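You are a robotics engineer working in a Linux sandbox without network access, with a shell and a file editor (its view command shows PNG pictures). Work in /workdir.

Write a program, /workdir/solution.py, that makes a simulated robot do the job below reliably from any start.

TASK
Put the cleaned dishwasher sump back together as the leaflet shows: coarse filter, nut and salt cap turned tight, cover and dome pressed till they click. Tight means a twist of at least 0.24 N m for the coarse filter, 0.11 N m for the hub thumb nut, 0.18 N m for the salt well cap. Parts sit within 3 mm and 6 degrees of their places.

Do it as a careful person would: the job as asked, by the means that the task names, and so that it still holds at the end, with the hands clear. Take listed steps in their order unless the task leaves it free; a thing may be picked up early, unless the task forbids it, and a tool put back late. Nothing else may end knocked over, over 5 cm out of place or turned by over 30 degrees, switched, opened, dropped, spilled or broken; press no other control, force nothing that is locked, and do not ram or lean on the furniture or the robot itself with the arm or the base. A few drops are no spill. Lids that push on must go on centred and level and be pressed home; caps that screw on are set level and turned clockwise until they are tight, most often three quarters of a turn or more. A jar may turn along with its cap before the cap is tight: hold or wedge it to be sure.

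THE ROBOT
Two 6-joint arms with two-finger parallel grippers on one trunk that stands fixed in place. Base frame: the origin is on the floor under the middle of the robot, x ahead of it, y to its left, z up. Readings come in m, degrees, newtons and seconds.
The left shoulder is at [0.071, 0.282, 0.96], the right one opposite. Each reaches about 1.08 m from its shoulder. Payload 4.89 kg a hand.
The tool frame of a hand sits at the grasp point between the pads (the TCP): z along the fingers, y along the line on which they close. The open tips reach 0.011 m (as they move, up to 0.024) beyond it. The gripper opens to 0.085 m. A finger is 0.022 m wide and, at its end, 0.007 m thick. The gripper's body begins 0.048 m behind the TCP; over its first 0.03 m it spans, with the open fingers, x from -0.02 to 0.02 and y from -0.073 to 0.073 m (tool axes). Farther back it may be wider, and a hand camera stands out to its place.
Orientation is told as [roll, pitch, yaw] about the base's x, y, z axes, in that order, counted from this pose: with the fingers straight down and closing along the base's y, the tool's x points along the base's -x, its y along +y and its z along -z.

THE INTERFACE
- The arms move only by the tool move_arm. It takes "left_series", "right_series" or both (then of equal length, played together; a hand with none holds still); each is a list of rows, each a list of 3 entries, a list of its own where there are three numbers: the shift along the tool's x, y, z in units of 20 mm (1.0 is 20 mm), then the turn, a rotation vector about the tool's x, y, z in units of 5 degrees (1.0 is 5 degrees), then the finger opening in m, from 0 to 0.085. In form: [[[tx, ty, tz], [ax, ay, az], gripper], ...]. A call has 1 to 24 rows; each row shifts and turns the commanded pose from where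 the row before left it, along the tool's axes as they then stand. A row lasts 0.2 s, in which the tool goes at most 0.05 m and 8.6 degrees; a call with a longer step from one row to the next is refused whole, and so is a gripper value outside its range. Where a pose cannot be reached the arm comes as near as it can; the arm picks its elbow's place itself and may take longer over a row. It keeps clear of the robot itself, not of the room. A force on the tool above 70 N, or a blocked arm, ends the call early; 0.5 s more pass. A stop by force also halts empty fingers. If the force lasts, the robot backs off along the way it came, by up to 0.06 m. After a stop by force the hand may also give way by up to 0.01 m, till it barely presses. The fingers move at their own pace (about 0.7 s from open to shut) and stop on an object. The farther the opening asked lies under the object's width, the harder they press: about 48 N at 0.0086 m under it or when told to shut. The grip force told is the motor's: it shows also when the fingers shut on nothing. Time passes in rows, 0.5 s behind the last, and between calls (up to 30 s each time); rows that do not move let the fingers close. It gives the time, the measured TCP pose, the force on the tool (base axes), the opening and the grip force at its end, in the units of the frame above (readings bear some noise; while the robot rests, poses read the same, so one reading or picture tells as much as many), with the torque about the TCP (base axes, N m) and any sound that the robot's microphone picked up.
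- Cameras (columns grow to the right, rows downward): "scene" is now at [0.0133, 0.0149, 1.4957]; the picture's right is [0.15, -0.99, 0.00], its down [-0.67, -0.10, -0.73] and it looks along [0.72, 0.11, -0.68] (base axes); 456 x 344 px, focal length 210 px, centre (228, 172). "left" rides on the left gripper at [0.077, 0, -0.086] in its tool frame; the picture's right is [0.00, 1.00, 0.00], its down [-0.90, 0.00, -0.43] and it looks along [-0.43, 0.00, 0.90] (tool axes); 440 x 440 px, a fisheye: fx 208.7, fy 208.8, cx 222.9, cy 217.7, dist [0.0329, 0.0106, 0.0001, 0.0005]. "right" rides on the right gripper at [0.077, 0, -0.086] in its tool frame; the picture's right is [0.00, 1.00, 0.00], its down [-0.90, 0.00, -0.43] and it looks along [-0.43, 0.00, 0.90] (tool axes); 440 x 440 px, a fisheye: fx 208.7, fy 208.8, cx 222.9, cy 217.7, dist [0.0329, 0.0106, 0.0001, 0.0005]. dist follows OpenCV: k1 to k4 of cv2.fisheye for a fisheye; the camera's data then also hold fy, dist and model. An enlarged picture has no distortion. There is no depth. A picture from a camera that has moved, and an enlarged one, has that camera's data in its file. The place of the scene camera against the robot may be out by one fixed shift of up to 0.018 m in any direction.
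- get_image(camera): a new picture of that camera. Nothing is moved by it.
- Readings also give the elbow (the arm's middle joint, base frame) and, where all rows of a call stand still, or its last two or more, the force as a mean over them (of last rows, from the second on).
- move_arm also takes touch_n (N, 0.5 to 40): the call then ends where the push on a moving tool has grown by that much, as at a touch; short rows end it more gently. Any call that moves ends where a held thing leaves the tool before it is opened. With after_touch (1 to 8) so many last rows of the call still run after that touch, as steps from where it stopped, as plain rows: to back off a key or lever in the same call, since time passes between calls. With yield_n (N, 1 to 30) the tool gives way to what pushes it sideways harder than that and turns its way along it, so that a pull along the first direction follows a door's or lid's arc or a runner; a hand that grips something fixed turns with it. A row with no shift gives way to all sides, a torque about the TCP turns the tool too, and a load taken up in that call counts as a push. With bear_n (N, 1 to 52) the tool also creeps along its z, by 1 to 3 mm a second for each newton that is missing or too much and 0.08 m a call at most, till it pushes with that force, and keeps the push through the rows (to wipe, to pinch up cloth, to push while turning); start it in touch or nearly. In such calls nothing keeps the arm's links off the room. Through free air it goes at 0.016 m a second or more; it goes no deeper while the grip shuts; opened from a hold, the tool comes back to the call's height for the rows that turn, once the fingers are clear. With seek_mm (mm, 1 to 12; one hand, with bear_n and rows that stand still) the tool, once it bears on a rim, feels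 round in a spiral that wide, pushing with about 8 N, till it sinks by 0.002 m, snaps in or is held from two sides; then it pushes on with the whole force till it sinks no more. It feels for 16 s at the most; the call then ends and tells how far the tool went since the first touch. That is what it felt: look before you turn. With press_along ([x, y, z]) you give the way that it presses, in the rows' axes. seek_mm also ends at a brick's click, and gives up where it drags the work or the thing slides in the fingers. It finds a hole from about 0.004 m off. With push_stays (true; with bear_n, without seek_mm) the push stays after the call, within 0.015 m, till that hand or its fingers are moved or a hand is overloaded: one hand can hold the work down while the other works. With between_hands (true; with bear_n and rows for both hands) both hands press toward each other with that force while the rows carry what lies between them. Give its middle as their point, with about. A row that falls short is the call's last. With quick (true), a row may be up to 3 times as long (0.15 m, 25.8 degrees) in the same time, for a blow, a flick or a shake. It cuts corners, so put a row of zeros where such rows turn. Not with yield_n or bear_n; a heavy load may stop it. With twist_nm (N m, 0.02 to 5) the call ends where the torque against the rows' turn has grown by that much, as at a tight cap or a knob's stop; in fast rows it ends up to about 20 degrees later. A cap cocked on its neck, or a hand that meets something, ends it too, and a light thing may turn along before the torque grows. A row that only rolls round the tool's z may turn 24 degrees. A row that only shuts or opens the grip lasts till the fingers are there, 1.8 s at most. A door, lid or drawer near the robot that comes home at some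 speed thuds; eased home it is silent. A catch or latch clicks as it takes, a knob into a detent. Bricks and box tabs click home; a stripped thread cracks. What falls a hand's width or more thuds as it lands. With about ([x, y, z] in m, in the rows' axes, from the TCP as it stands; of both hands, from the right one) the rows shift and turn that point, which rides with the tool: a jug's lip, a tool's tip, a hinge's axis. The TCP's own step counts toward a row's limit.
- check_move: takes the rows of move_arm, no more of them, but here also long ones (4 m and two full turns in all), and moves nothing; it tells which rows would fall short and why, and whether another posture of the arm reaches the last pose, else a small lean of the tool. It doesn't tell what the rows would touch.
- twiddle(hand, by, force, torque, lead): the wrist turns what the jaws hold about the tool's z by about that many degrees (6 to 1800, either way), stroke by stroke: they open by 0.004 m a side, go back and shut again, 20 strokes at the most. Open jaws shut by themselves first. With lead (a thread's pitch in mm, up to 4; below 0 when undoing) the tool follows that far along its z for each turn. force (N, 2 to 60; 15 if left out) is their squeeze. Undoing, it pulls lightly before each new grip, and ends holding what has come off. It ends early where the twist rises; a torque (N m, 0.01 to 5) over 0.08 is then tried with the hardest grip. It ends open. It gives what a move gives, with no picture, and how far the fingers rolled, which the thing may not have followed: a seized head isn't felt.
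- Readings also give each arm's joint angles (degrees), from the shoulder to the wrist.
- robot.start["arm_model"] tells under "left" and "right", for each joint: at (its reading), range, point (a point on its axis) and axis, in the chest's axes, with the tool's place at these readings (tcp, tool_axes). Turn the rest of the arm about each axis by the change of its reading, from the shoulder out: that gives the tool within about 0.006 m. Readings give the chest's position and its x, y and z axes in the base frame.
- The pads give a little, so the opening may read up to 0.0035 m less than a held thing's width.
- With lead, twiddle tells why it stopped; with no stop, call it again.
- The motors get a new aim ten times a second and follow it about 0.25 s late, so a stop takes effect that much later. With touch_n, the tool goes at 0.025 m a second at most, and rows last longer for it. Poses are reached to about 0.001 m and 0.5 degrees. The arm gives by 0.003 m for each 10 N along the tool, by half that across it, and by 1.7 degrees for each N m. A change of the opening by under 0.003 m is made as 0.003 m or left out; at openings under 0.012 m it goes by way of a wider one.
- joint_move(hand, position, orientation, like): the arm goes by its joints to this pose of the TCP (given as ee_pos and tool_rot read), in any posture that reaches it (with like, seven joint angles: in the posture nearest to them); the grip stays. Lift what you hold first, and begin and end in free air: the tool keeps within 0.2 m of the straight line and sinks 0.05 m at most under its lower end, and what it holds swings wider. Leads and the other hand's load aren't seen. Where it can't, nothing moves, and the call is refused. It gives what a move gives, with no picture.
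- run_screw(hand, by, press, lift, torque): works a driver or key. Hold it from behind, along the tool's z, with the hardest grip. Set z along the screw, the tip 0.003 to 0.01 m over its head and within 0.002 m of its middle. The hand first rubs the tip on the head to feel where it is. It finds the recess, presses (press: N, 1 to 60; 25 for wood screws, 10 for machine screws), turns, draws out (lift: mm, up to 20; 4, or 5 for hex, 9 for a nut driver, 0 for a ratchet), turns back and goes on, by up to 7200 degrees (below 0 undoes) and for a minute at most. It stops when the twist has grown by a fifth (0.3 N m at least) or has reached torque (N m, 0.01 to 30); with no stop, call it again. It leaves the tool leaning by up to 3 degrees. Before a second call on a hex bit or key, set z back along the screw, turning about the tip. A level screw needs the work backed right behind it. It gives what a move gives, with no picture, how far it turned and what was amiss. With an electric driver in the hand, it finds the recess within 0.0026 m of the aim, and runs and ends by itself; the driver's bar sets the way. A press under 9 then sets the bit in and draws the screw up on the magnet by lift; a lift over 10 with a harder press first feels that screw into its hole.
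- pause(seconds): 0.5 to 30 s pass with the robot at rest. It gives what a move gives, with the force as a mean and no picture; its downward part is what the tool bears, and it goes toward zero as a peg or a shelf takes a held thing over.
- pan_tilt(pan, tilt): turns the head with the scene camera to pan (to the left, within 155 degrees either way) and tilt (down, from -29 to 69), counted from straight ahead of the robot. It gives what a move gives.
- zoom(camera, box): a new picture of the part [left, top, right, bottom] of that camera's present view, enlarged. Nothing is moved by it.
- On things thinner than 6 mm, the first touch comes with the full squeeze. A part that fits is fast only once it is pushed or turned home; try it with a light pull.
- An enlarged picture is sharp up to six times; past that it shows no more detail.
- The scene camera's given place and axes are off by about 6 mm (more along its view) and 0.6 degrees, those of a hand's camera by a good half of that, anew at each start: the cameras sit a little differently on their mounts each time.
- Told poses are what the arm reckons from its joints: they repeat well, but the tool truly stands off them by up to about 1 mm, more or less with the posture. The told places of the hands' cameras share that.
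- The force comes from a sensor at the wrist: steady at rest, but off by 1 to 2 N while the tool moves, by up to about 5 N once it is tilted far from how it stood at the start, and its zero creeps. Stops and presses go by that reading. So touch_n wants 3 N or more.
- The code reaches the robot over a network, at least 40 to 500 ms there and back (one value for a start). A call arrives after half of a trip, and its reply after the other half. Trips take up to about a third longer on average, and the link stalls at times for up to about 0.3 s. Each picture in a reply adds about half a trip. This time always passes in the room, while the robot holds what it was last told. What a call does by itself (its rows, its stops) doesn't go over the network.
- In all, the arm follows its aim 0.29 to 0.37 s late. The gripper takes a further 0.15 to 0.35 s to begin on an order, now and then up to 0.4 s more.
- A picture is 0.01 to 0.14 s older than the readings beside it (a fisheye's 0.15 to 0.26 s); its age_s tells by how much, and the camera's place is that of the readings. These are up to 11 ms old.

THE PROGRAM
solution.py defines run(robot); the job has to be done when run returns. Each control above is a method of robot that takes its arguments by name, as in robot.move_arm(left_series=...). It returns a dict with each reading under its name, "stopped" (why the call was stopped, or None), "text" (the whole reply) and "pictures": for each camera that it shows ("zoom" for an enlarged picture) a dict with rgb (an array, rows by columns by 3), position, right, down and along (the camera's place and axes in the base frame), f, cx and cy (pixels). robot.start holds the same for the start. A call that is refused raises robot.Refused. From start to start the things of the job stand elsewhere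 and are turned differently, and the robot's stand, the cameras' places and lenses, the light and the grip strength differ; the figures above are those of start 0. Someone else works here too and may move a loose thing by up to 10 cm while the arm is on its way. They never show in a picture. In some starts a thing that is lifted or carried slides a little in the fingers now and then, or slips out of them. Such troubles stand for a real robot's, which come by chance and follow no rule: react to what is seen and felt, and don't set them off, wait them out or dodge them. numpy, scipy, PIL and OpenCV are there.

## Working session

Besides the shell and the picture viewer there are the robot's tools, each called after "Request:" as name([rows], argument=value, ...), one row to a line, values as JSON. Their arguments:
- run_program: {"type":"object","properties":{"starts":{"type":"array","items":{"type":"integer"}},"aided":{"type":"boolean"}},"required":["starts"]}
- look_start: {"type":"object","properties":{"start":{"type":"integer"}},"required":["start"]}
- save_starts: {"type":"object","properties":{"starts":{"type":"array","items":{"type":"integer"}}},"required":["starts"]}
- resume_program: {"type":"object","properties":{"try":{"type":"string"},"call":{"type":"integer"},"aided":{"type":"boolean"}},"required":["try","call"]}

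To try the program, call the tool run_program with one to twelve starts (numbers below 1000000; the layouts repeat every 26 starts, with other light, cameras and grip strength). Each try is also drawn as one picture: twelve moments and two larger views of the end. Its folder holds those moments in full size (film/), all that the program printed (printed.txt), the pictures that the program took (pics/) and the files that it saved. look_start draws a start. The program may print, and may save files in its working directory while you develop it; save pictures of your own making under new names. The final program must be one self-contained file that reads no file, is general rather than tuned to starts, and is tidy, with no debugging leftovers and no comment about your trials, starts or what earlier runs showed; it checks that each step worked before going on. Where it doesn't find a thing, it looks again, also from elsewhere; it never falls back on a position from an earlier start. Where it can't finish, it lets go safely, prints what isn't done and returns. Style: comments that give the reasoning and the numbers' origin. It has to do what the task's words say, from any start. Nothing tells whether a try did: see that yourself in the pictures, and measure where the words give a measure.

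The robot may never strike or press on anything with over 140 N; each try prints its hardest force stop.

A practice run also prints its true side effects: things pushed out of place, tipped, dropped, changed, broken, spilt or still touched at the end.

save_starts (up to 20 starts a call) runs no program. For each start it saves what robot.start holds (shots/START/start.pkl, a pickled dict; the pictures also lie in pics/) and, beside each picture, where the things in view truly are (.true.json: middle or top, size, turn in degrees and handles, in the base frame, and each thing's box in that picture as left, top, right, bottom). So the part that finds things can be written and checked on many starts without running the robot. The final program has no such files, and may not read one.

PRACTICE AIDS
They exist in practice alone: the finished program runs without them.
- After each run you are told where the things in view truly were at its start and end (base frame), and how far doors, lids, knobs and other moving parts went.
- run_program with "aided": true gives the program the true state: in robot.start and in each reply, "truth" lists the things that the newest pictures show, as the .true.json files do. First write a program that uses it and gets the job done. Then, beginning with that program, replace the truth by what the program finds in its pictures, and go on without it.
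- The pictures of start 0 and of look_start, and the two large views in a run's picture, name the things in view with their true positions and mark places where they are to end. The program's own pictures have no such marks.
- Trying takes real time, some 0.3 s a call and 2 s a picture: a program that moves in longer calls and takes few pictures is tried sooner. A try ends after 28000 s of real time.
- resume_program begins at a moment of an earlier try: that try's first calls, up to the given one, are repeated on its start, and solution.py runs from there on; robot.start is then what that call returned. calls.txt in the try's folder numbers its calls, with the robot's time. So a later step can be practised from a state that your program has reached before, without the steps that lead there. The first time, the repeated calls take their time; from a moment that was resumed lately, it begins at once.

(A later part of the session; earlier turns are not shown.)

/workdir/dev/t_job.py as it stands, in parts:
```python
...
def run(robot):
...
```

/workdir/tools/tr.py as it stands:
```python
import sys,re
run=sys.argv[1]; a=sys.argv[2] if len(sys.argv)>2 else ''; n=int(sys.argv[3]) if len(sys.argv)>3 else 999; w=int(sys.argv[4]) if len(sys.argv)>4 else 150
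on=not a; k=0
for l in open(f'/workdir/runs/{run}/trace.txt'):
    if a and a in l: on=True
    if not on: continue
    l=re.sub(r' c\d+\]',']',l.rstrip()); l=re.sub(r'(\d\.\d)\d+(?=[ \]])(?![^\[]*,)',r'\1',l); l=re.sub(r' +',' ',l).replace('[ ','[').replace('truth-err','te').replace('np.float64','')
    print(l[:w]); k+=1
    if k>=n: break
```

Request:
run_program(starts=[26,27,29,30,31,33,34,35,36,37,38,53], aided=true)

```text
start 26: the program ran to its end; ended at 1384 s after 578 calls; force stops 0; side effects: none; picture: runs/029_start26/film.png
truly, at the start (base frame, m): sump pan middle [0.894, 0.09, 0.812], turned 86.0 degrees; check valve middle [0.696, 0.319, 0.759], turned -54.0 degrees; sump sieve middle [0.835, 0.395, 0.761], turned -90.0 degrees; fine filter middle [0.73, 0.4, 0.782], turned -90.0 degrees; bearing ring middle [0.693, -0.038, 0.753], turned -115.0 degrees; short spray arm middle [0.72, 0.13, 0.757], turned -90.0 degrees; float middle [0.905, -0.269, 0.757], turned 119.0 degrees; salt seal middle [0.746, -0.219, 0.753], turned 67.0 degrees; feed pipe middle [0.915, -0.13, 0.784], turned 93.0 degrees; pump cover middle [0.688, 0.462, 0.757], turned 83.0 degrees; coarse filter middle [0.963, 0.458, 0.773], turned -146.0 degrees; hub thumb nut middle [0.691, -0.112, 0.758], turned 20.0 degrees; float dome middle [0.87, -0.187, 0.763], turned 172.0 degrees; salt well cap middle [0.998, -0.129, 0.758], turned -128.0 degrees
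truly, at the end (base frame, m): sump pan middle [0.895, 0.091, 0.812], turned 86.0 degrees; check valve middle [0.948, 0.003, 0.785], turned -82.0 degrees; sump sieve middle [0.951, 0.038, 0.815], turned 87.0 degrees; fine filter middle [0.954, 0.068, 0.79], turned -120.0 degrees; bearing ring middle [0.693, -0.038, 0.753], turned -115.0 degrees; short spray arm middle [0.72, 0.13, 0.757], turned -90.0 degrees; float middle [0.905, -0.269, 0.757], turned 119.0 degrees; salt seal middle [0.76, -0.22, 0.753], turned 93.0 degrees; feed pipe middle [0.814, -0.03, 0.844], turned 100.0 degrees; pump cover middle [0.949, 0.002, 0.793], turned -120.0 degrees; coarse filter middle [0.953, 0.069, 0.808], turned 33.0 degrees; hub thumb nut middle [0.691, -0.112, 0.758], turned 20.0 degrees; float dome middle [0.87, -0.187, 0.763], turned 172.0 degrees; salt well cap middle [0.998, -0.129, 0.758], turned -128.0 degrees; sump board middle [0.87, 0.13, 0.75], turned -90.0 degrees
FAILED

start 27: the program ran to its end; ended at 2524 s after 1021 calls; force stops 0; side effects: none; picture: runs/029_start27/film.png
truly, at the start (base frame, m): sump pan middle [0.847, 0.03, 0.812], turned -90.0 degrees; check valve middle [0.68, 0.441, 0.754], turned -105.0 degrees; sump sieve middle [0.807, 0.393, 0.761], turned -86.0 degrees; fine filter middle [0.662, 0.229, 0.782], turned 157.0 degrees; bearing ring middle [0.748, -0.195, 0.753], turned 78.0 degrees; short spray arm middle [0.67, 0.03, 0.757], turned -90.0 degrees; float middle [0.973, -0.16, 0.757], turned -149.0 degrees; salt seal middle [0.9, -0.35, 0.753], turned 109.0 degrees; feed pipe middle [0.625, -0.242, 0.784], turned 170.0 degrees; pump cover middle [0.876, 0.24, 0.757], turned -127.0 degrees; coarse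 filter middle [0.953, 0.332, 0.773], turned 146.0 degrees; hub thumb nut middle [0.832, -0.172, 0.758], turned 52.0 degrees; float dome middle [0.775, -0.298, 0.763], turned 72.0 degrees; salt well cap middle [0.895, -0.257, 0.758], turned -72.0 degrees
truly, at the end (base frame, m): sump pan middle [0.838, 0.029, 0.812], turned -89.0 degrees; check valve middle [0.777, 0.113, 0.785], turned -119.0 degrees; sump sieve middle [0.778, 0.077, 0.815], turned -89.0 degrees; fine filter middle [0.78, 0.046, 0.79], turned 112.0 degrees; bearing ring middle [0.872, 0.029, 0.843], turned 102.0 degrees; short spray arm middle [0.872, 0.03, 0.855], turned -89.0 degrees; salt seal middle [0.778, -0.066, 0.813], turned 136.0 degrees; feed pipe middle [0.911, 0.157, 0.844], turned -169.0 degrees; pump cover middle [0.778, 0.113, 0.793], turned -132.0 degrees; coarse filter middle [0.779, 0.046, 0.808], turned 94.0 degrees; hub thumb nut middle [0.871, 0.03, 0.874], turned 81.0 degrees; float dome middle [0.888, -0.07, 0.824], turned 95.0 degrees; salt well cap middle [0.778, -0.067, 0.826], turned -68.0 degrees; sump board middle [0.819, 0.03, 0.75], turned -90.0 degrees; sump leaflet middle [1.152, 0.11, 0.873], turned -85.0 degrees
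FAILED

start 29: the program ran to its end; ended at 2041 s after 782 calls; force stops 0; side effects: none; picture: runs/029_start29/film.png
truly, at the start (base frame, m): sump pan middle [0.847, 0.03, 0.812], turned -90.0 degrees; check valve middle [0.671, 0.215, 0.759], turned -67.0 degrees; sump sieve middle [0.785, 0.295, 0.761], turned -90.0 degrees; fine filter middle [0.642, 0.299, 0.782], turned 105.0 degrees; bearing ring middle [0.655, -0.129, 0.753], turned 5.0 degrees; short spray arm middle [0.655, 0.062, 0.757], turned -90.0 degrees; float middle [0.661, -0.191, 0.757], turned 87.0 degrees; salt seal middle [0.855, -0.369, 0.753], turned 100.0 degrees; feed pipe middle [0.935, -0.291, 0.784], turned -7.0 degrees; pump cover middle [0.641, 0.397, 0.757], turned -93.0 degrees; coarse filter middle [0.924, 0.3, 0.773], turned 88.0 degrees; hub thumb nut middle [0.68, -0.24, 0.758], turned -90.0 degrees; float dome middle [0.663, -0.347, 0.763], turned 11.0 degrees; salt well cap middle [0.816, -0.216, 0.758], turned -50.0 degrees
truly, at the end (base frame, m): sump pan middle [0.847, 0.03, 0.812], turned -90.0 degrees; check valve middle [0.789, 0.115, 0.785], turned -70.0 degrees; sump sieve middle [0.788, 0.079, 0.815], turned -90.0 degrees; fine filter middle [0.788, 0.049, 0.79], turned 72.0 degrees; bearing ring middle [0.879, 0.03, 0.843], turned 28.0 degrees; short spray arm middle [0.881, 0.03, 0.855], turned -90.0 degrees; float middle [0.894, -0.07, 0.817], turned 109.0 degrees; salt seal middle [0.786, -0.065, 0.813], turned 118.0 degrees; feed pipe middle [0.92, 0.156, 0.844], turned 21.0 degrees; pump cover middle [0.788, 0.115, 0.793], turned -109.0 degrees; coarse filter middle [0.788, 0.048, 0.808], turned -155.0 degrees; hub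 thumb nut middle [0.88, 0.03, 0.873], turned -67.0 degrees; float dome middle [0.895, -0.07, 0.824], turned 37.0 degrees; salt well cap middle [0.785, -0.065, 0.826], turned -54.0 degrees

start 30: the program ran to its end; ended at 2301 s after 806 calls; force stops 0; side effects: none; picture: runs/029_start30/film.png
truly, at the start (base frame, m): sump pan middle [0.847, 0.13, 0.812], turned -90.0 degrees; check valve middle [0.625, 0.426, 0.759], turned 84.0 degrees; sump sieve middle [0.785, 0.395, 0.761], turned -90.0 degrees; fine filter middle [0.649, 0.344, 0.782], turned 29.0 degrees; bearing ring middle [0.674, -0.035, 0.753], turned 55.0 degrees; short spray arm middle [0.67, 0.13, 0.757], turned -90.0 degrees; float middle [0.776, -0.175, 0.757], turned 141.0 degrees; salt seal middle [0.975, -0.094, 0.753], turned 58.0 degrees; feed pipe middle [0.674, -0.261, 0.784], turned 152.0 degrees; pump cover middle [0.896, 0.413, 0.757], turned 7.0 degrees; coarse filter middle [0.816, 0.525, 0.77], turned 61.0 degrees; hub thumb nut middle [0.717, -0.14, 0.758], turned 22.0 degrees; float dome middle [0.75, -0.073, 0.763], turned -138.0 degrees; salt well cap middle [0.865, -0.242, 0.758], turned 47.0 degrees
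truly, at the end (base frame, m): sump pan middle [0.847, 0.129, 0.812], turned -90.0 degrees; check valve middle [0.788, 0.214, 0.785], turned 8.0 degrees; sump sieve middle [0.787, 0.179, 0.815], turned -90.0 degrees; fine filter middle [0.788, 0.148, 0.79], turned -13.0 degrees; bearing ring middle [0.674, -0.035, 0.753], turned 55.0 degrees; short spray arm middle [0.879, 0.129, 0.847], turned -91.0 degrees; float middle [0.894, 0.029, 0.817], turned 161.0 degrees; salt seal middle [0.785, 0.034, 0.813], turned 84.0 degrees; feed pipe middle [0.92, 0.255, 0.844], turned -162.0 degrees; pump cover middle [0.788, 0.214, 0.793], turned -54.0 degrees; coarse filter middle [0.788, 0.147, 0.808], turned -13.0 degrees; hub thumb nut middle [0.88, 0.129, 0.873], turned 35.0 degrees; float dome middle [0.895, 0.029, 0.824], turned -101.0 degrees; salt well cap middle [0.785, 0.034, 0.826], turned 67.0 degrees
FAILED bearing ring

start 31: the program ran to its end; ended at 2577 s after 965 calls; force stops 0; side effects: su nut is still touched; picture: runs/029_start31/film.png
truly, at the start (base frame, m): sump pan middle [0.894, 0.096, 0.812], turned -90.0 degrees; check valve middle [0.669, 0.343, 0.759], turned -120.0 degrees; sump sieve middle [0.9, 0.456, 0.761], turned 22.0 degrees; fine filter middle [0.73, 0.29, 0.782], turned 103.0 degrees; bearing ring middle [0.819, -0.15, 0.753], turned -170.0 degrees; short spray arm middle [0.696, 0.048, 0.757], turned 79.0 degrees; float middle [0.877, -0.285, 0.757], turned 121.0 degrees; salt seal middle [1.011, -0.127, 0.753], turned 129.0 degrees; feed pipe middle [0.897, -0.197, 0.784], turned -14.0 degrees; pump cover middle [0.747, 0.378, 0.757], turned 97.0 degrees; coarse filter middle [0.974, 0.308,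 0.773], turned 170.0 degrees; hub thumb nut middle [0.803, -0.265, 0.758], turned 168.0 degrees; float dome middle [0.76, -0.185, 0.763], turned 168.0 degrees; salt well cap middle [0.995, -0.232, 0.758], turned 37.0 degrees; sump board middle [0.867, 0.096, 0.75], turned -90.0 degrees
truly, at the end (base frame, m): sump pan middle [0.894, 0.095, 0.812], turned -90.0 degrees; check valve middle [0.834, 0.18, 0.785], turned 155.0 degrees; sump sieve middle [0.836, 0.145, 0.815], turned -90.0 degrees; fine filter middle [0.835, 0.113, 0.79], turned 82.0 degrees; bearing ring middle [0.926, 0.095, 0.843], turned -153.0 degrees; short spray arm middle [0.927, 0.096, 0.855], turned 90.0 degrees; float middle [0.942, -0.005, 0.817], turned 141.0 degrees; salt seal middle [0.833, 0.001, 0.813], turned 156.0 degrees; feed pipe middle [0.967, 0.221, 0.844], turned 11.0 degrees; pump cover middle [0.835, 0.18, 0.793], turned 45.0 degrees; coarse filter middle [0.835, 0.113, 0.811], turned 10.0 degrees; hub thumb nut middle [0.927, 0.096, 0.876], turned 47.0 degrees; float dome middle [0.942, -0.004, 0.824], turned 172.0 degrees; salt well cap middle [0.832, 0.0, 0.826], turned 37.0 degrees; sump board middle [0.867, 0.096, 0.75], turned -90.0 degrees; sump leaflet middle [1.195, 0.128, 0.873], turned -87.0 degrees
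FAILED coarse filter
FAILED

start 33: the program ran to its end; ended at 1884 s after 814 calls; force stops 0; side effects: none; picture: runs/029_start33/film.png
truly, at the start (base frame, m): sump pan middle [0.847, 0.03, 0.812], turned -90.0 degrees; check valve middle [0.748, 0.273, 0.759], turned 82.0 degrees; sump sieve middle [0.836, 0.366, 0.761], turned 4.0 degrees; fine filter middle [0.654, 0.413, 0.782], turned -135.0 degrees; bearing ring middle [0.828, -0.354, 0.753], turned -172.0 degrees; short spray arm middle [0.67, 0.03, 0.757], turned -90.0 degrees; float middle [0.723, -0.322, 0.757], turned -171.0 degrees; salt seal middle [0.833, -0.252, 0.753], turned 126.0 degrees; feed pipe middle [0.892, -0.329, 0.784], turned -27.0 degrees; pump cover middle [0.81, 0.265, 0.757], turned 93.0 degrees; coarse filter middle [0.981, 0.232, 0.773], turned 27.0 degrees; hub thumb nut middle [0.695, -0.19, 0.758], turned 139.0 degrees; float dome middle [0.651, -0.311, 0.763], turned 79.0 degrees; salt well cap middle [0.942, -0.248, 0.758], turned 174.0 degrees
truly, at the end (base frame, m): sump pan middle [0.847, 0.029, 0.812], turned -90.0 degrees; check valve middle [0.789, 0.115, 0.785], turned 73.0 degrees; sump sieve middle [0.789, 0.079, 0.815], turned -90.0 degrees; fine filter middle [0.788, 0.048, 0.79], turned -176.0 degrees; bearing ring middle [0.88, 0.029, 0.843], turned -153.0 degrees; short spray arm middle [0.88, 0.029, 0.855], turned -91.0 degrees; float middle [0.894, -0.071, 0.817], turned -158.0 degrees; salt seal middle [0.785, -0.065, 0.813], turned 141.0 degrees; feed pipe middle [0.921, 0.155, 0.844], turned 1.0 degrees; pump cover middle [0.789, 0.114, 0.793], turned 77.0 degrees; coarse filter middle [0.788, 0.047, 0.808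], turned -129.0 degrees; hub thumb nut middle [0.88, 0.029, 0.873], turned 157.0 degrees; float dome middle [0.895, -0.071, 0.824], turned 91.0 degrees; salt well cap middle [0.785, -0.066, 0.826], turned -174.0 degrees

start 34: the program ran to its end; ended at 2452 s after 817 calls; force stops 0; side effects: none; picture: runs/029_start34/film.png
truly, at the start (base frame, m): sump pan middle [0.847, 0.03, 0.812], turned -90.0 degrees; check valve middle [0.629, 0.274, 0.759], turned -93.0 degrees; sump sieve middle [0.744, 0.399, 0.761], turned 108.0 degrees; fine filter middle [0.906, 0.232, 0.782], turned 81.0 degrees; bearing ring middle [0.744, -0.338, 0.753], turned -156.0 degrees; short spray arm middle [0.678, 0.074, 0.757], turned 91.0 degrees; float middle [0.923, -0.164, 0.757], turned -175.0 degrees; salt seal middle [0.77, -0.21, 0.753], turned -90.0 degrees; feed pipe middle [0.965, -0.179, 0.784], turned 179.0 degrees; pump cover middle [0.638, 0.393, 0.757], turned -96.0 degrees; coarse filter middle [0.944, 0.347, 0.773], turned 173.0 degrees; hub thumb nut middle [0.665, -0.202, 0.758], turned 138.0 degrees; float dome middle [0.864, -0.34, 0.763], turned -17.0 degrees; salt well cap middle [0.952, -0.281, 0.758], turned -150.0 degrees; sump board middle [0.82, 0.03, 0.75], turned -90.0 degrees
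truly, at the end (base frame, m): sump pan middle [0.846, 0.031, 0.812], turned -90.0 degrees; check valve middle [0.788, 0.116, 0.785], turned -101.0 degrees; sump sieve middle [0.787, 0.082, 0.815], turned -90.0 degrees; fine filter middle [0.787, 0.05, 0.79], turned 61.0 degrees; bearing ring middle [0.879, 0.03, 0.843], turned -140.0 degrees; short spray arm middle [0.879, 0.031, 0.855], turned -91.0 degrees; salt seal middle [0.785, -0.064, 0.813], turned -73.0 degrees; feed pipe middle [0.921, 0.157, 0.844], turned -152.0 degrees; pump cover middle [0.788, 0.116, 0.793], turned -101.0 degrees; coarse filter middle [0.787, 0.049, 0.808], turned -12.0 degrees; hub thumb nut middle [0.879, 0.031, 0.873], turned 155.0 degrees; float dome middle [0.894, -0.069, 0.824], turned 4.0 degrees; salt well cap middle [0.784, -0.064, 0.826], turned -137.0 degrees

start 35: the program ran to its end; ended at 2381 s after 855 calls; force stops 0; side effects: su nut is still touched; picture: runs/029_start35/film.png
truly, at the start (base frame, m): sump pan middle [0.897, 0.13, 0.812], turned -90.0 degrees; check valve middle [0.906, 0.339, 0.759], turned -162.0 degrees; sump sieve middle [0.874, 0.498, 0.761], turned 40.0 degrees; fine filter middle [0.793, 0.367, 0.782], turned -172.0 degrees; bearing ring middle [0.691, -0.019, 0.753], turned -47.0 degrees; short spray arm middle [0.72, 0.13, 0.757], turned -90.0 degrees; float middle [0.679, -0.153, 0.757], turned 103.0 degrees; salt seal middle [0.814, -0.1, 0.753], turned -55.0 degrees; feed pipe middle [1.013, -0.087, 0.784], turned -29.0 degrees; pump cover middle [0.718, 0.503, 0.757], turned -118.0 degrees; coarse filter middle [0.708, 0.425, 0.773], turned -51.0 degrees; hub thumb nut middle [0.728, -0.102,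 0.758], turned 73.0 degrees; float dome middle [0.982, -0.192, 0.763], turned -1.0 degrees; salt well cap middle [0.91, -0.222, 0.758], turned -14.0 degrees
truly, at the end (base frame, m): sump pan middle [0.897, 0.129, 0.812], turned -90.0 degrees; check valve middle [0.838, 0.214, 0.785], turned -163.0 degrees; sump sieve middle [0.839, 0.18, 0.815], turned -90.0 degrees; fine filter middle [0.838, 0.148, 0.79], turned 146.0 degrees; bearing ring middle [0.93, 0.129, 0.843], turned -39.0 degrees; short spray arm middle [0.93, 0.128, 0.855], turned -91.0 degrees; float middle [0.944, 0.028, 0.817], turned 114.0 degrees; salt seal middle [0.834, 0.034, 0.813], turned -94.0 degrees; feed pipe middle [0.972, 0.255, 0.844], turned -12.0 degrees; pump cover middle [0.838, 0.215, 0.793], turned -107.0 degrees; coarse filter middle [0.838, 0.148, 0.808], turned -11.0 degrees; hub thumb nut middle [0.93, 0.129, 0.875], turned -151.0 degrees; float dome middle [0.944, 0.029, 0.824], turned 24.0 degrees; salt well cap middle [0.834, 0.035, 0.826], turned -3.0 degrees; sump board middle [0.871, 0.129, 0.75], turned -90.0 degrees; sump leaflet middle [1.216, 0.138, 0.873], turned -81.0 degrees
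FAILED

start 36: the program ran to its end; ended at 2493 s after 831 calls; force stops 0; side effects: none; picture: runs/029_start36/film.png
truly, at the start (base frame, m): sump pan middle [0.897, 0.08, 0.812], turned -90.0 degrees; check valve middle [0.729, 0.509, 0.75], turned 96.0 degrees; sump sieve middle [0.835, 0.345, 0.761], turned -90.0 degrees; fine filter middle [0.842, 0.534, 0.765], turned 171.0 degrees; bearing ring middle [0.746, -0.146, 0.753], turned -40.0 degrees; short spray arm middle [0.72, 0.08, 0.757], turned -90.0 degrees; float middle [0.783, -0.225, 0.757], turned 164.0 degrees; salt seal middle [0.827, -0.124, 0.753], turned 164.0 degrees; feed pipe middle [0.86, -0.305, 0.784], turned -163.0 degrees; pump cover middle [0.924, 0.394, 0.757], turned -15.0 degrees; coarse filter middle [0.722, 0.429, 0.773], turned 110.0 degrees; hub thumb nut middle [0.977, -0.198, 0.758], turned -26.0 degrees; float dome middle [0.924, -0.318, 0.763], turned -109.0 degrees; salt well cap middle [1.014, -0.119, 0.758], turned 176.0 degrees
truly, at the end (base frame, m): sump pan middle [0.896, 0.079, 0.812], turned -90.0 degrees; check valve middle [0.836, 0.164, 0.785], turned 123.0 degrees; sump sieve middle [0.836, 0.129, 0.815], turned -90.0 degrees; fine filter middle [0.837, 0.096, 0.79], turned 93.0 degrees; bearing ring middle [0.93, 0.08, 0.843], turned -30.0 degrees; short spray arm middle [0.93, 0.08, 0.855], turned -89.0 degrees; float middle [0.945, -0.02, 0.817], turned -174.0 degrees; salt seal middle [0.835, -0.015, 0.813], turned 162.0 degrees; feed pipe middle [0.97, 0.205, 0.844], turned -129.0 degrees; pump cover middle [0.837, 0.164, 0.793], turned -63.0 degrees; coarse filter middle [0.837, 0.097, 0.808], turned -63.0 degrees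; hub thumb nut middle [0.929, 0.079, 0.874], turned -91.0 degrees; float dome middle [0.944, -0.021, 0.824], turned -91.0 degrees; salt well cap middle [0.834, -0.016, 0.826], turned 144.0 degrees; sump board middle [0.87, 0.08, 0.75], turned -90.0 degrees; sump leaflet middle [1.196, 0.138, 0.873], turned -95.0 degrees
FAILED

start 37: the program ran to its end; ended at 2001 s after 784 calls; force stops 0; side effects: none; picture: runs/029_start37/film.png
truly, at the start (base frame, m): sump pan middle [0.897, 0.08, 0.812], turned -90.0 degrees; check valve middle [0.697, 0.258, 0.759], turned -148.0 degrees; sump sieve middle [0.876, 0.441, 0.761], turned -26.0 degrees; fine filter middle [0.73, 0.35, 0.782], turned -90.0 degrees; bearing ring middle [0.676, -0.173, 0.753], turned -76.0 degrees; short spray arm middle [0.72, 0.08, 0.757], turned -90.0 degrees; float middle [0.745, -0.176, 0.757], turned 59.0 degrees; salt seal middle [1.015, -0.146, 0.753], turned 50.0 degrees; feed pipe middle [0.875, -0.14, 0.784], turned 39.0 degrees; pump cover middle [0.722, 0.489, 0.754], turned -108.0 degrees; coarse filter middle [0.901, 0.313, 0.773], turned -11.0 degrees; hub thumb nut middle [0.876, -0.192, 0.758], turned -43.0 degrees; float dome middle [0.717, -0.311, 0.763], turned 57.0 degrees; salt well cap middle [0.995, -0.272, 0.758], turned -110.0 degrees
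truly, at the end (base frame, m): sump pan middle [0.897, 0.079, 0.812], turned -90.0 degrees; check valve middle [0.838, 0.164, 0.785], turned -158.0 degrees; sump sieve middle [0.837, 0.128, 0.815], turned -90.0 degrees; fine filter middle [0.838, 0.097, 0.79], turned -43.0 degrees; bearing ring middle [0.931, 0.079, 0.843], turned -52.0 degrees; short spray arm middle [0.931, 0.079, 0.855], turned -87.0 degrees; float middle [0.946, -0.021, 0.817], turned 62.0 degrees; salt seal middle [0.834, -0.016, 0.813], turned 60.0 degrees; feed pipe middle [0.97, 0.205, 0.844], turned 80.0 degrees; coarse filter middle [0.838, 0.097, 0.808], turned 152.0 degrees; hub thumb nut middle [0.93, 0.079, 0.873], turned -37.0 degrees; float dome middle [0.945, -0.021, 0.824], turned 75.0 degrees; salt well cap middle [0.835, -0.016, 0.826], turned -102.0 degrees

start 38: the program did not end by itself; ended at 109 s after 49 calls; force stops 0; side effects: none; picture: runs/029_start38/film.png
truly, at the start (base frame, m): sump pan middle [0.847, 0.03, 0.812], turned -90.0 degrees; check valve middle [0.657, 0.304, 0.759], turned 25.0 degrees; sump sieve middle [0.841, 0.395, 0.761], turned 3.0 degrees; fine filter middle [0.967, 0.231, 0.782], turned 85.0 degrees; bearing ring middle [0.706, -0.24, 0.753], turned 173.0 degrees; short spray arm middle [0.68, -0.024, 0.757], turned 91.0 degrees; float middle [0.671, -0.18, 0.757], turned 130.0 degrees; salt seal middle [0.786, -0.179, 0.753], turned 105.0 degrees; feed pipe middle [0.946, -0.284, 0.784], turned 160.0 degrees; pump cover middle [0.676, 0.218, 0.757], turned -178.0 degrees; coarse filter middle [0.88, 0.276, 0.773], turned 116.0 degrees; hub thumb nut middle [0.737, -0.378, 0.755], turned -102.0 degrees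; float dome middle [0.68, -0.31, 0.763], turned -90.0 degrees; salt well cap middle [0.81, -0.352, 0.758], turned -167.0 degrees
truly, at the end (base frame, m): sump pan middle [0.847, 0.03, 0.812], turned -90.0 degrees; check valve middle [0.657, 0.304, 0.759], turned 25.0 degrees; sump sieve middle [0.841, 0.395, 0.761], turned 3.0 degrees; fine filter middle [0.967, 0.231, 0.782], turned 85.0 degrees; bearing ring middle [0.706, -0.24, 0.753], turned 173.0 degrees; short spray arm middle [0.68, -0.024, 0.757], turned 91.0 degrees; float middle [0.671, -0.18, 0.757], turned 130.0 degrees; salt seal middle [0.786, -0.179, 0.753], turned 105.0 degrees; feed pipe middle [0.946, -0.284, 0.784], turned 160.0 degrees; pump cover middle [0.676, 0.218, 0.757], turned -178.0 degrees; coarse filter middle [0.88, 0.276, 0.773], turned 116.0 degrees; hub thumb nut middle [0.737, -0.378, 0.755], turned -102.0 degrees; float dome middle [0.68, -0.31, 0.763], turned -90.0 degrees; salt well cap middle [0.81, -0.352, 0.758], turned -167.0 degrees; sump board middle [0.82, 0.03, 0.75], turned -90.0 degrees

start 53: the program did not end by itself; ended at 125 s after 48 calls; force stops 0; side effects: none; picture: runs/029_start53/film.png
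truly, at the start (base frame, m): sump pan middle [0.847, 0.03, 0.812], turned -90.0 degrees; check valve middle [0.68, 0.441, 0.754], turned -105.0 degrees; sump sieve middle [0.807, 0.393, 0.761], turned -86.0 degrees; fine filter middle [0.662, 0.229, 0.782], turned 157.0 degrees; bearing ring middle [0.748, -0.195, 0.753], turned 78.0 degrees; short spray arm middle [0.67, 0.03, 0.757], turned -90.0 degrees; float middle [0.973, -0.16, 0.757], turned -149.0 degrees; salt seal middle [0.9, -0.35, 0.753], turned 109.0 degrees; feed pipe middle [0.625, -0.242, 0.784], turned 170.0 degrees; pump cover middle [0.876, 0.24, 0.757], turned -127.0 degrees; coarse filter middle [0.953, 0.332, 0.773], turned 146.0 degrees; hub thumb nut middle [0.832, -0.172, 0.758], turned 52.0 degrees; float dome middle [0.775, -0.298, 0.763], turned 72.0 degrees; salt well cap middle [0.895, -0.257, 0.758], turned -72.0 degrees
truly, at the end (base frame, m): sump pan middle [0.847, 0.03, 0.812], turned -90.0 degrees; sump sieve middle [0.807, 0.393, 0.761], turned -86.0 degrees; fine filter middle [0.662, 0.229, 0.782], turned 157.0 degrees; bearing ring middle [0.748, -0.195, 0.753], turned 78.0 degrees; short spray arm middle [0.67, 0.03, 0.757], turned -90.0 degrees; float middle [0.973, -0.16, 0.757], turned -149.0 degrees; salt seal middle [0.9, -0.35, 0.753], turned 109.0 degrees; feed pipe middle [0.625, -0.242, 0.784], turned 170.0 degrees; pump cover middle [0.876, 0.24, 0.757], turned -127.0 degrees; coarse filter middle [0.953, 0.332, 0.773], turned 146.0 degrees; hub thumb nut middle [0.832, -0.172, 0.758], turned 52.0 degrees; float dome middle [0.775, -0.298, 0.763], turned 72.0 degrees; salt well cap middle [0.895, -0.257, 0.758], turned -72.0 degrees; sump board middle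 [0.82, 0.03, 0.75], turned -90.0 degrees
```

```bash
cd /workdir; ls runs/029_start38 runs/029_start53; cat runs/029_start38/printed.txt | tail -5; tail -3 runs/029_start38/trace.txt | cut -c1-200; tail -2 runs/029_start38/calls.txt | cut -c1-200; for s in 26 27 29 30 31 33 34 35 36 37; do echo "## $s: $(grep -c TROUBLE runs/029_start$s/trace.txt) troubles; $(tail -3 runs/029_start$s/trace.txt | grep . | tail -1 | cut -c1-100)"; grep TROUBLE runs/029_start$s/trace.txt | cut -c1-150; done
```

```text
runs/029_start38:
calls.txt
film
film.png
moves.txt
pics
printed.txt
solution.py
trace.txt

runs/029_start53:
calls.txt
film
film.png
moves.txt
pics
printed.txt
solution.py
trace.txt
[16 34s v8 c9] right mount [ 1.17  1.   -6.81 -0.01 -5.82 -1.47] pan [836.47  28.87 748.66] yaw -90.2 tilt 0.0 bias [0. 0. 0. 0. 0. 0.]
[23 54s v11 c18] screen [-560.73  403.83  628.  ] yaw 156.0 tilt 20.0
[37 91s v16 c22] left mount [-2.85 -1.83 -6.02 -8.79 -3.37  1.68] pan [836.47  28.87 748.66] yaw -90.2 tilt 0.0 bias [ 1.17  7.06  0.01 -0.14 -0.13 -9.19]
48 109.0 s move_arm
49 109.0 s zoom
## 26: 15 troubles; RuntimeError: dev abort
[275 675s v76 c128] TROUBLE the coarse filter does not come free
[379 894s v96 c152] TROUBLE the salt seal has slid too far in the fingers
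[382 901s v97 c153] TROUBLE the salt seal has slid too far in the fingers
[409 967s v104 c159] TROUBLE the salt seal has slid too far in the fingers
[412 974s v105 c160] TROUBLE the salt seal has slid too far in the fingers
[441 1047s v113 c167] TROUBLE the salt seal has slid too far in the fingers
[444 1054s v114 c168] TROUBLE the salt seal has slid too far in the fingers
[473 1127s v122 c176] TROUBLE the salt seal has slid too far in the fingers
[476 1133s v123 c177] TROUBLE the salt seal has slid too far in the fingers
[503 1201s v130 c183] TROUBLE the salt seal has slid too far in the fingers
[506 1207s v131 c184] TROUBLE the salt seal has slid too far in the fingers
[535 1281s v139 c193] TROUBLE the salt seal has slid too far in the fingers
[571 1362s v148 c202] TROUBLE the salt seal has slid too far in the fingers
[574 1369s v149 c203] TROUBLE the salt seal has slid too far in the fingers
[578 1384s v149 c203] TROUBLE the salt seal has slid too far in the fingers
## 27: 7 troubles; RuntimeError: dev cap
[230 587s v64 c134] TROUBLE the fine filter has slid too far in the fingers
[300 761s v88 c182] TROUBLE something is in the way to the fine filter
[487 1265s v145 c305] TROUBLE the coarse filter does not come free
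[570 1453s v165 c330] TROUBLE the salt seal has slid too far in the fingers
[573 1459s v166 c331] TROUBLE the salt seal has slid too far in the fingers
[633 1592s v180 c359] TROUBLE no grasp brings the salt seal to its seat
[840 2074s v224 c409] TROUBLE the spray arm is no longer where it was
## 29: 2 troubles; [782 2041s v155 c233] ALL DONE
[270 785s v68 c133] TROUBLE the coarse filter does not come free
[355 990s v88 c154] TROUBLE the salt seal has slid too far in the fingers
## 30: 2 troubles; [806 2301s v195 c467] ALL DONE
[267 713s v75 c179] TROUBLE the coarse filter does not come free
[426 1147s v112 c229] TROUBLE the salt well cap does not go into its seat
## 31: 6 troubles; RuntimeError: dev cap
[344 1056s v79 c153] TROUBLE no grasp brings the coarse filter to its seat
[382 1161s v97 c184] TROUBLE the coarse filter is no longer where it was
[488 1424s v125 c233] TROUBLE the coarse filter does not stay in its seat
[506 1467s v130 c237] TROUBLE the feed pipe has slipped out of the fingers
[571 1632s v148 c262] TROUBLE the salt seal has slid too far in the fingers
[574 1638s v149 c263] TROUBLE the salt seal has slid too far in the fingers
## 33: 4 troubles; [814 1884s v178 c309] ALL DONE
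[96 252s v36 c131] TROUBLE the pump cover is no longer where it was
[265 632s v80 c193] TROUBLE the coarse filter does not come free
[374 888s v111 c237] TROUBLE the salt seal has slid too far in the fingers
[377 893s v112 c237] TROUBLE the salt seal has slid too far in the fingers
## 34: 3 troubles; [817 2452s v171 c250] ALL DONE
[98 316s v37 c82] TROUBLE the pump cover is no longer where it was
[362 1126s v98 c163] TROUBLE the salt seal has slid too far in the fingers
[365 1134s v99 c164] TROUBLE the salt seal has slid too far in the fingers
## 35: 2 troubles; RuntimeError: dev cap
[311 993s v68 c133] TROUBLE the coarse filter does not go into its seat
[380 1179s v86 c155] TROUBLE the coarse filter does not come free
## 36: 1 troubles; RuntimeError: dev cap
[277 814s v77 c140] TROUBLE the coarse filter does not come free
## 37: 1 troubles; [784 2001s v158 c295] ALL DONE
[237 588s v68 c169] TROUBLE the coarse filter does not come free
```

```bash
cd /workdir && free -m; cat /sys/fs/cgroup/memory.events /sys/fs/cgroup/memory.max /sys/fs/cgroup/memory.peak 2>/dev/null; dmesg 2>/dev/null | tail -5; nproc; ls -la --time-style=full-iso runs/029_start38 runs/029_start33 runs/029_start36 | cut -c30-120 | grep "txt\|pkl\|png"; ls -la --time-style=full-iso runs/029_start33/pics | sed -n '4p;24,30p' | cut -c30-100; /usr/bin/time -v python tools/smoke.py 027_start12 2>&1 | grep "027\|Maximum res"; python - <<'EOF'
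import subprocess,resource
subprocess.run('cd /workdir; python tools/smoke.py 027_start12',shell=True); print(resource.getrusage(resource.RUSAGE_CHILDREN).ru_maxrss/1024)
EOF
```

```text
               total        used        free      shared  buff/cache   available
Mem:            3984         297        3764          13          94        3687
Swap:              0           0           0
2
6621 1970-01-01 00:00:00.000000000 +0000 calls.txt
9605 1970-01-01 00:00:00.000000000 +0000 film.png
1099 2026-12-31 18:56:01.216972361 +0000 log.pkl
5223 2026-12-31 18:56:01.208972361 +0000 moves.txt
   0 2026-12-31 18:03:44.523843358 +0000 printed.txt
9125 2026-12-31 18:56:01.208972361 +0000 trace.txt
7101 1970-01-01 00:00:00.000000000 +0000 calls.txt
4205 1970-01-01 00:00:00.000000000 +0000 film.png
3223 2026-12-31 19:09:19.821006045 +0000 log.pkl
1025 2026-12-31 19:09:19.793006044 +0000 moves.txt
   7 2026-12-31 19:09:19.805006044 +0000 printed.txt
2252 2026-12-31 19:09:19.805006044 +0000 trace.txt
 837 1970-01-01 00:00:00.000000000 +0000 calls.txt
3797 1970-01-01 00:00:00.000000000 +0000 film.png
6579 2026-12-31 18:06:03.028845903 +0000 moves.txt
   0 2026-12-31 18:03:44.408602596 +0000 printed.txt
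 361 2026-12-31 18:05:46.184845192 +0000 trace.txt
72 1970-01-01 00:00:00.000000000 +0000 000_left.json
02 1970-01-01 00:00:00.000000000 +0000 021_zoom.json
68 1970-01-01 00:00:00.000000000 +0000 021_zoom.png
03 1970-01-01 00:00:00.000000000 +0000 024_zoom.json
81 1970-01-01 00:00:00.000000000 +0000 024_zoom.png
02 1970-01-01 00:00:00.000000000 +0000 026_zoom.json
22 1970-01-01 00:00:00.000000000 +0000 026_zoom.png
03 1970-01-01 00:00:00.000000000 +0000 029_zoom.json
027_start12 79 holder coarse t83 e2 0.71/flip0.34 b0.34 | pipe t0 e3 0.67 b0.60 | arm t0 e0 0.71 b0.45 | nut t27 e6 0.61 b0.00
680.15625
```

```bash
cd /workdir && python tools/tr.py 029_start29 "===== coarse" 42 230; echo; python tools/tr.py 029_start33 "===== salt seal" 16 230
```

```text
[191 466s v57] ===== coarse filter
[195 476s v59] inspect coarse filter True [924.5 334.1 770.0] yaw -89.8 tilt 83.1 te [-0.7 -0.4 1.2] ttilt 83 [0.35, 0.36, 0.28, 0.3, 0.34, 0.34, 0.36, 0.35, 0.39, 0.37, 0.32, 0.3, 0.36, 0.3]
[195 476s v59] carry left 6.1 pitch 65 w52 c3.5 tipz 57.1 seat
[201 503s v61] seat left [2.9 7.2 0.0] 0.6 truth [847. 30. 812.] -90.0
[210 524s v62] picked, corrected by [1.1 0.2 0.4] gap 0.0 18.0 [0.7]
[214 532s v63] in hand [0.2 0.3 -0.4 ] [0.1 -0.4 -0.1] te [0.0 -0.5 1.3] ttilt 1 [0.56, 0.59, 0.58, 0.55, 0.48, 0.4]
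[218 539s v63] lowered, short 49.8 F [-1.5 2.1 3.2]
[222 561s v63] lowered, short 48.6 F [-0.7 2.5 2.1]
[226 582s v63] lowered, short 46.0 F [-0.9 1.6 2.2]
[230 604s v63] lowered, short 44.0 F [-1. 1.7 3.1]
[234 626s v63] lowered, short 40.9 F [-1.2 1.9 2. ]
[237 646s v63] lowered, short 38.6 F [-0.6 2.5 3. ]
[241 668s v63] lowered, short 36.9 F [-0.9 1.6 3.9]
[245 689s v63] lowered, short 34.5 F [-1.3 1.7 3.5]
[247 708s v63] lowered, short 25.9 F [-2.6 0.4 3.1]
[249 716s v63] lowered, short 16.7 F [-0.6 2.2 2.9]
[251 736s v63] lowered, short 2.0 F [-0.7 2.5 2.9]
[258 749s v65] inspect coarse filter True [787.3 46.4 778.3] yaw 61.6 tilt 1.0 te [-0.1 -1.3 2.2] ttilt 0 beside 8.0 above 4.1 deg 1.0 [0.39, 0.31, 0.38, 0.36, 0.37, 0.32, 0.29, 0.45, 0.45, 0.49, 0.46, 0.33, 0.36, 0.2]
[258 749s v65] carry left 1.3 pitch 0 w52 c1.1 tipz 49.7 seat
[262 766s v67] seat left [-3.9 -6.3 -0.1] 0.8 truth [847. 30. 812.] -90.0
[270 785s v68] TROUBLE the coarse filter does not come free
[277 800s v70] pan [833.8 29.8 750.0] yaw -90.0 tilt 0.0 [0.44, 0.57, 0.6] truth [847. 30. 812.] -90.0
[281 808s v72] inspect coarse filter True [788.6 47.3 778.0] yaw -13.4 tilt 0.9 te [0.3 -1.0 1.9] ttilt 0 beside 1.8 above 3.8 deg 0.9 [0.58, 0.25, 0.67, 0.59, 0.5, 0.52, 0.41, 0.25, 0.48, 0.39, 0.46, 0.21, 0.21, 0.2]
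[281 808s v72] stroke left pitch 0 w52 c1.9 tipz 52.5 ((195.0), 225.0)
[296 854s v72] screwed True
[300 860s v74] inspect coarse filter True [788.1 47.7 775.5] yaw -84.1 tilt 0.4 te [0.0 -0.4 2.4] ttilt 0 beside 1.4 above 1.3 deg 0.4 [0.5, 0.43, 0.64, 0.62, 0.42, 0.44, 0.43, 0.4, 0.29, 0.2, 0.31, 0.49, 0.29, 0.4]
[300 860s v74] ===== feed pipe
[304 870s v76] inspect feed pipe True [933.3 -292.9 750.3] yaw 15.1 tilt 0.1 te [-1.6 -1.9 1.4] ttilt 0 [0.8, 0.8, 0.8, 0.8]
[304 870s v76] carry right 4.1 pitch 42 w24 c2.9 tipz 65.2 seat
[311 890s v78] seat right [0.9 -0.7 0.0] 0.8 truth [847. 30. 812.] -90.0
[321 915s v79] picked, corrected by [1.0 1.0 -0.0] gap 0.0 17.7 [0.8]
[324 920s v80] in hand [0.1 -0.1 0.1] [-0.0 0. 0.6] te [-0.4 -0.3 2.1] ttilt 1 [0.78, 0.78, 0.8, 0.59, 0.58, 0.5]
[328 929s v80] lowered, short 0.1 F [1.5 1.1 -0.5]
[335 944s v82] inspect feed pipe True [920.4 155.6 809.7] yaw 29.1 tilt 0.0 te [-0.5 -0.3 0.8] ttilt 0 beside 0.5 above -0.3 deg 0.0 [0.78, 0.77, 0.78, 0.7]
[335 944s v82] ===== salt seal
[339 954s v84] inspect salt seal True [854.9 -369.5 749.9] yaw 5.9 tilt 0.0 te [-0.1 -0.5 0.9] ttilt 0 [0.83, 0.83, 0.83, 0.8]
[339 954s v84] carry right 3.4 pitch 0 w6 c2.9 tipz 1.5 seat
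[343 965s v86] seat right [0.3 0.3 -0.1] 0.8 truth [847. 30. 812.] -90.0
[352 985s v87] picked, corrected by [0.3 0.1 0.2 ] gap 0.0 43.2 [0.8]
[355 990s v88] in hand [-0.3 -1.5 -1.8] [-0.2 0.2 0.5] te [-0.1 0.0 1.5 ] ttilt 1 [0.83, 0.82, 0.7, 0.65, 0.62, 0.7]
[355 990s v88] TROUBLE the salt seal has slid too far in the fingers
[358 996s v89] in hand [-0.7 -1.3 -1.8] [-0.3 0.3 0.6] te [0.1 -0.2 1.4] ttilt 0 [0.82, 0.82, 0.78, 0.81, 0.82, 0.6]

[330 781s v94] ===== salt seal
[334 792s v96] inspect salt seal False [610.7 -324.7 773.4] yaw -175.4 tilt 85.5 te [-226.2 -72.7 20.7] ttilt 0 [0.08, 0.04, 0.04, 0.16, 0.13, 0.2, 0.19, 0.18, 0.16, 0.16, 0.16, 0.16, 0.13, 0.1]
[340 805s v99] cands salt seal False 0.1 6s [([590.0, -268.0, 745.0], 0, 0.24), ([588.0, -268.0, 745.0], 0, 0.22), ([588.0, -270.0, 745.0], 0, 0.22)] ([0.833, -0.252, 0.753], 0)
[340 805s v99] cands salt seal True 0.1 5s [([605.0, -195.0, 770.0], 88, 0.36), ([605.0, -339.0, 770.0], 89, 0.34), ([609.0, -253.0, 769.0], 89, 0.32)] ([0.833, -0.252, 0.753], 0)
[353 837s v105] cands salt seal False 0.3 4s [([831.0, -253.0, 754.0], 0, 0.66), ([831.0, -253.0, 754.0], 0, 0.65), ([785.0, 50.0, 845.0], 13, 0.37)] ([0.833, -0.252, 0.753], 0)
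[357 848s v107] inspect salt seal True [831.8 -253.2 749.7] yaw 6.8 tilt 0.0 te [-1.1 -1.2 0.7] ttilt 0 [0.8, 0.81, 0.81, 0.8]
[357 848s v107] carry right 4.7 pitch 0 w6 c2.9 tipz 1.5 seat
[362 865s v109] seat right [1.0 -0.7 0.0] 0.8 truth [848. 30. 812.] -90.0
[371 884s v110] picked, corrected by [1.2 -0.5 0.0] gap 0.0 33.3 [0.7]
[374 888s v111] in hand [-0.2 -0.6 -1.8] [0.3 -0.0 -0.0] te [0.5 -1.4 0.7] ttilt 0 [0.83, 0.83, 0.83, 0.82, 0.83, 0.6]
[374 888s v111] TROUBLE the salt seal has slid too far in the fingers
[377 893s v112] in hand [-0.3 -0.3 -1.5] [0.1 0.1 -0.1] te [0.5 -1.7 0.7] ttilt 0 [0.82, 0.82, 0.83, 0.74, 0.82, 0.7]
[377 893s v112] TROUBLE the salt seal has slid too far in the fingers
[383 911s v113] pan [836.1 28.3 750.0] yaw -90.4 tilt 0.0 [0.56, 0.56, 0.5] truth [848. 30. 812.] -90.0
[387 918s v115] inspect salt seal True [833.4 -254.5 749.6] yaw 14.7 tilt 0.0 te [-0.5 -1.5 0.6] ttilt 0 [0.8, 0.8, 0.8, 0.8]
[387 918s v115] carry right 4.5 pitch 0 w6 c2.9 tipz 1.5 seat
```

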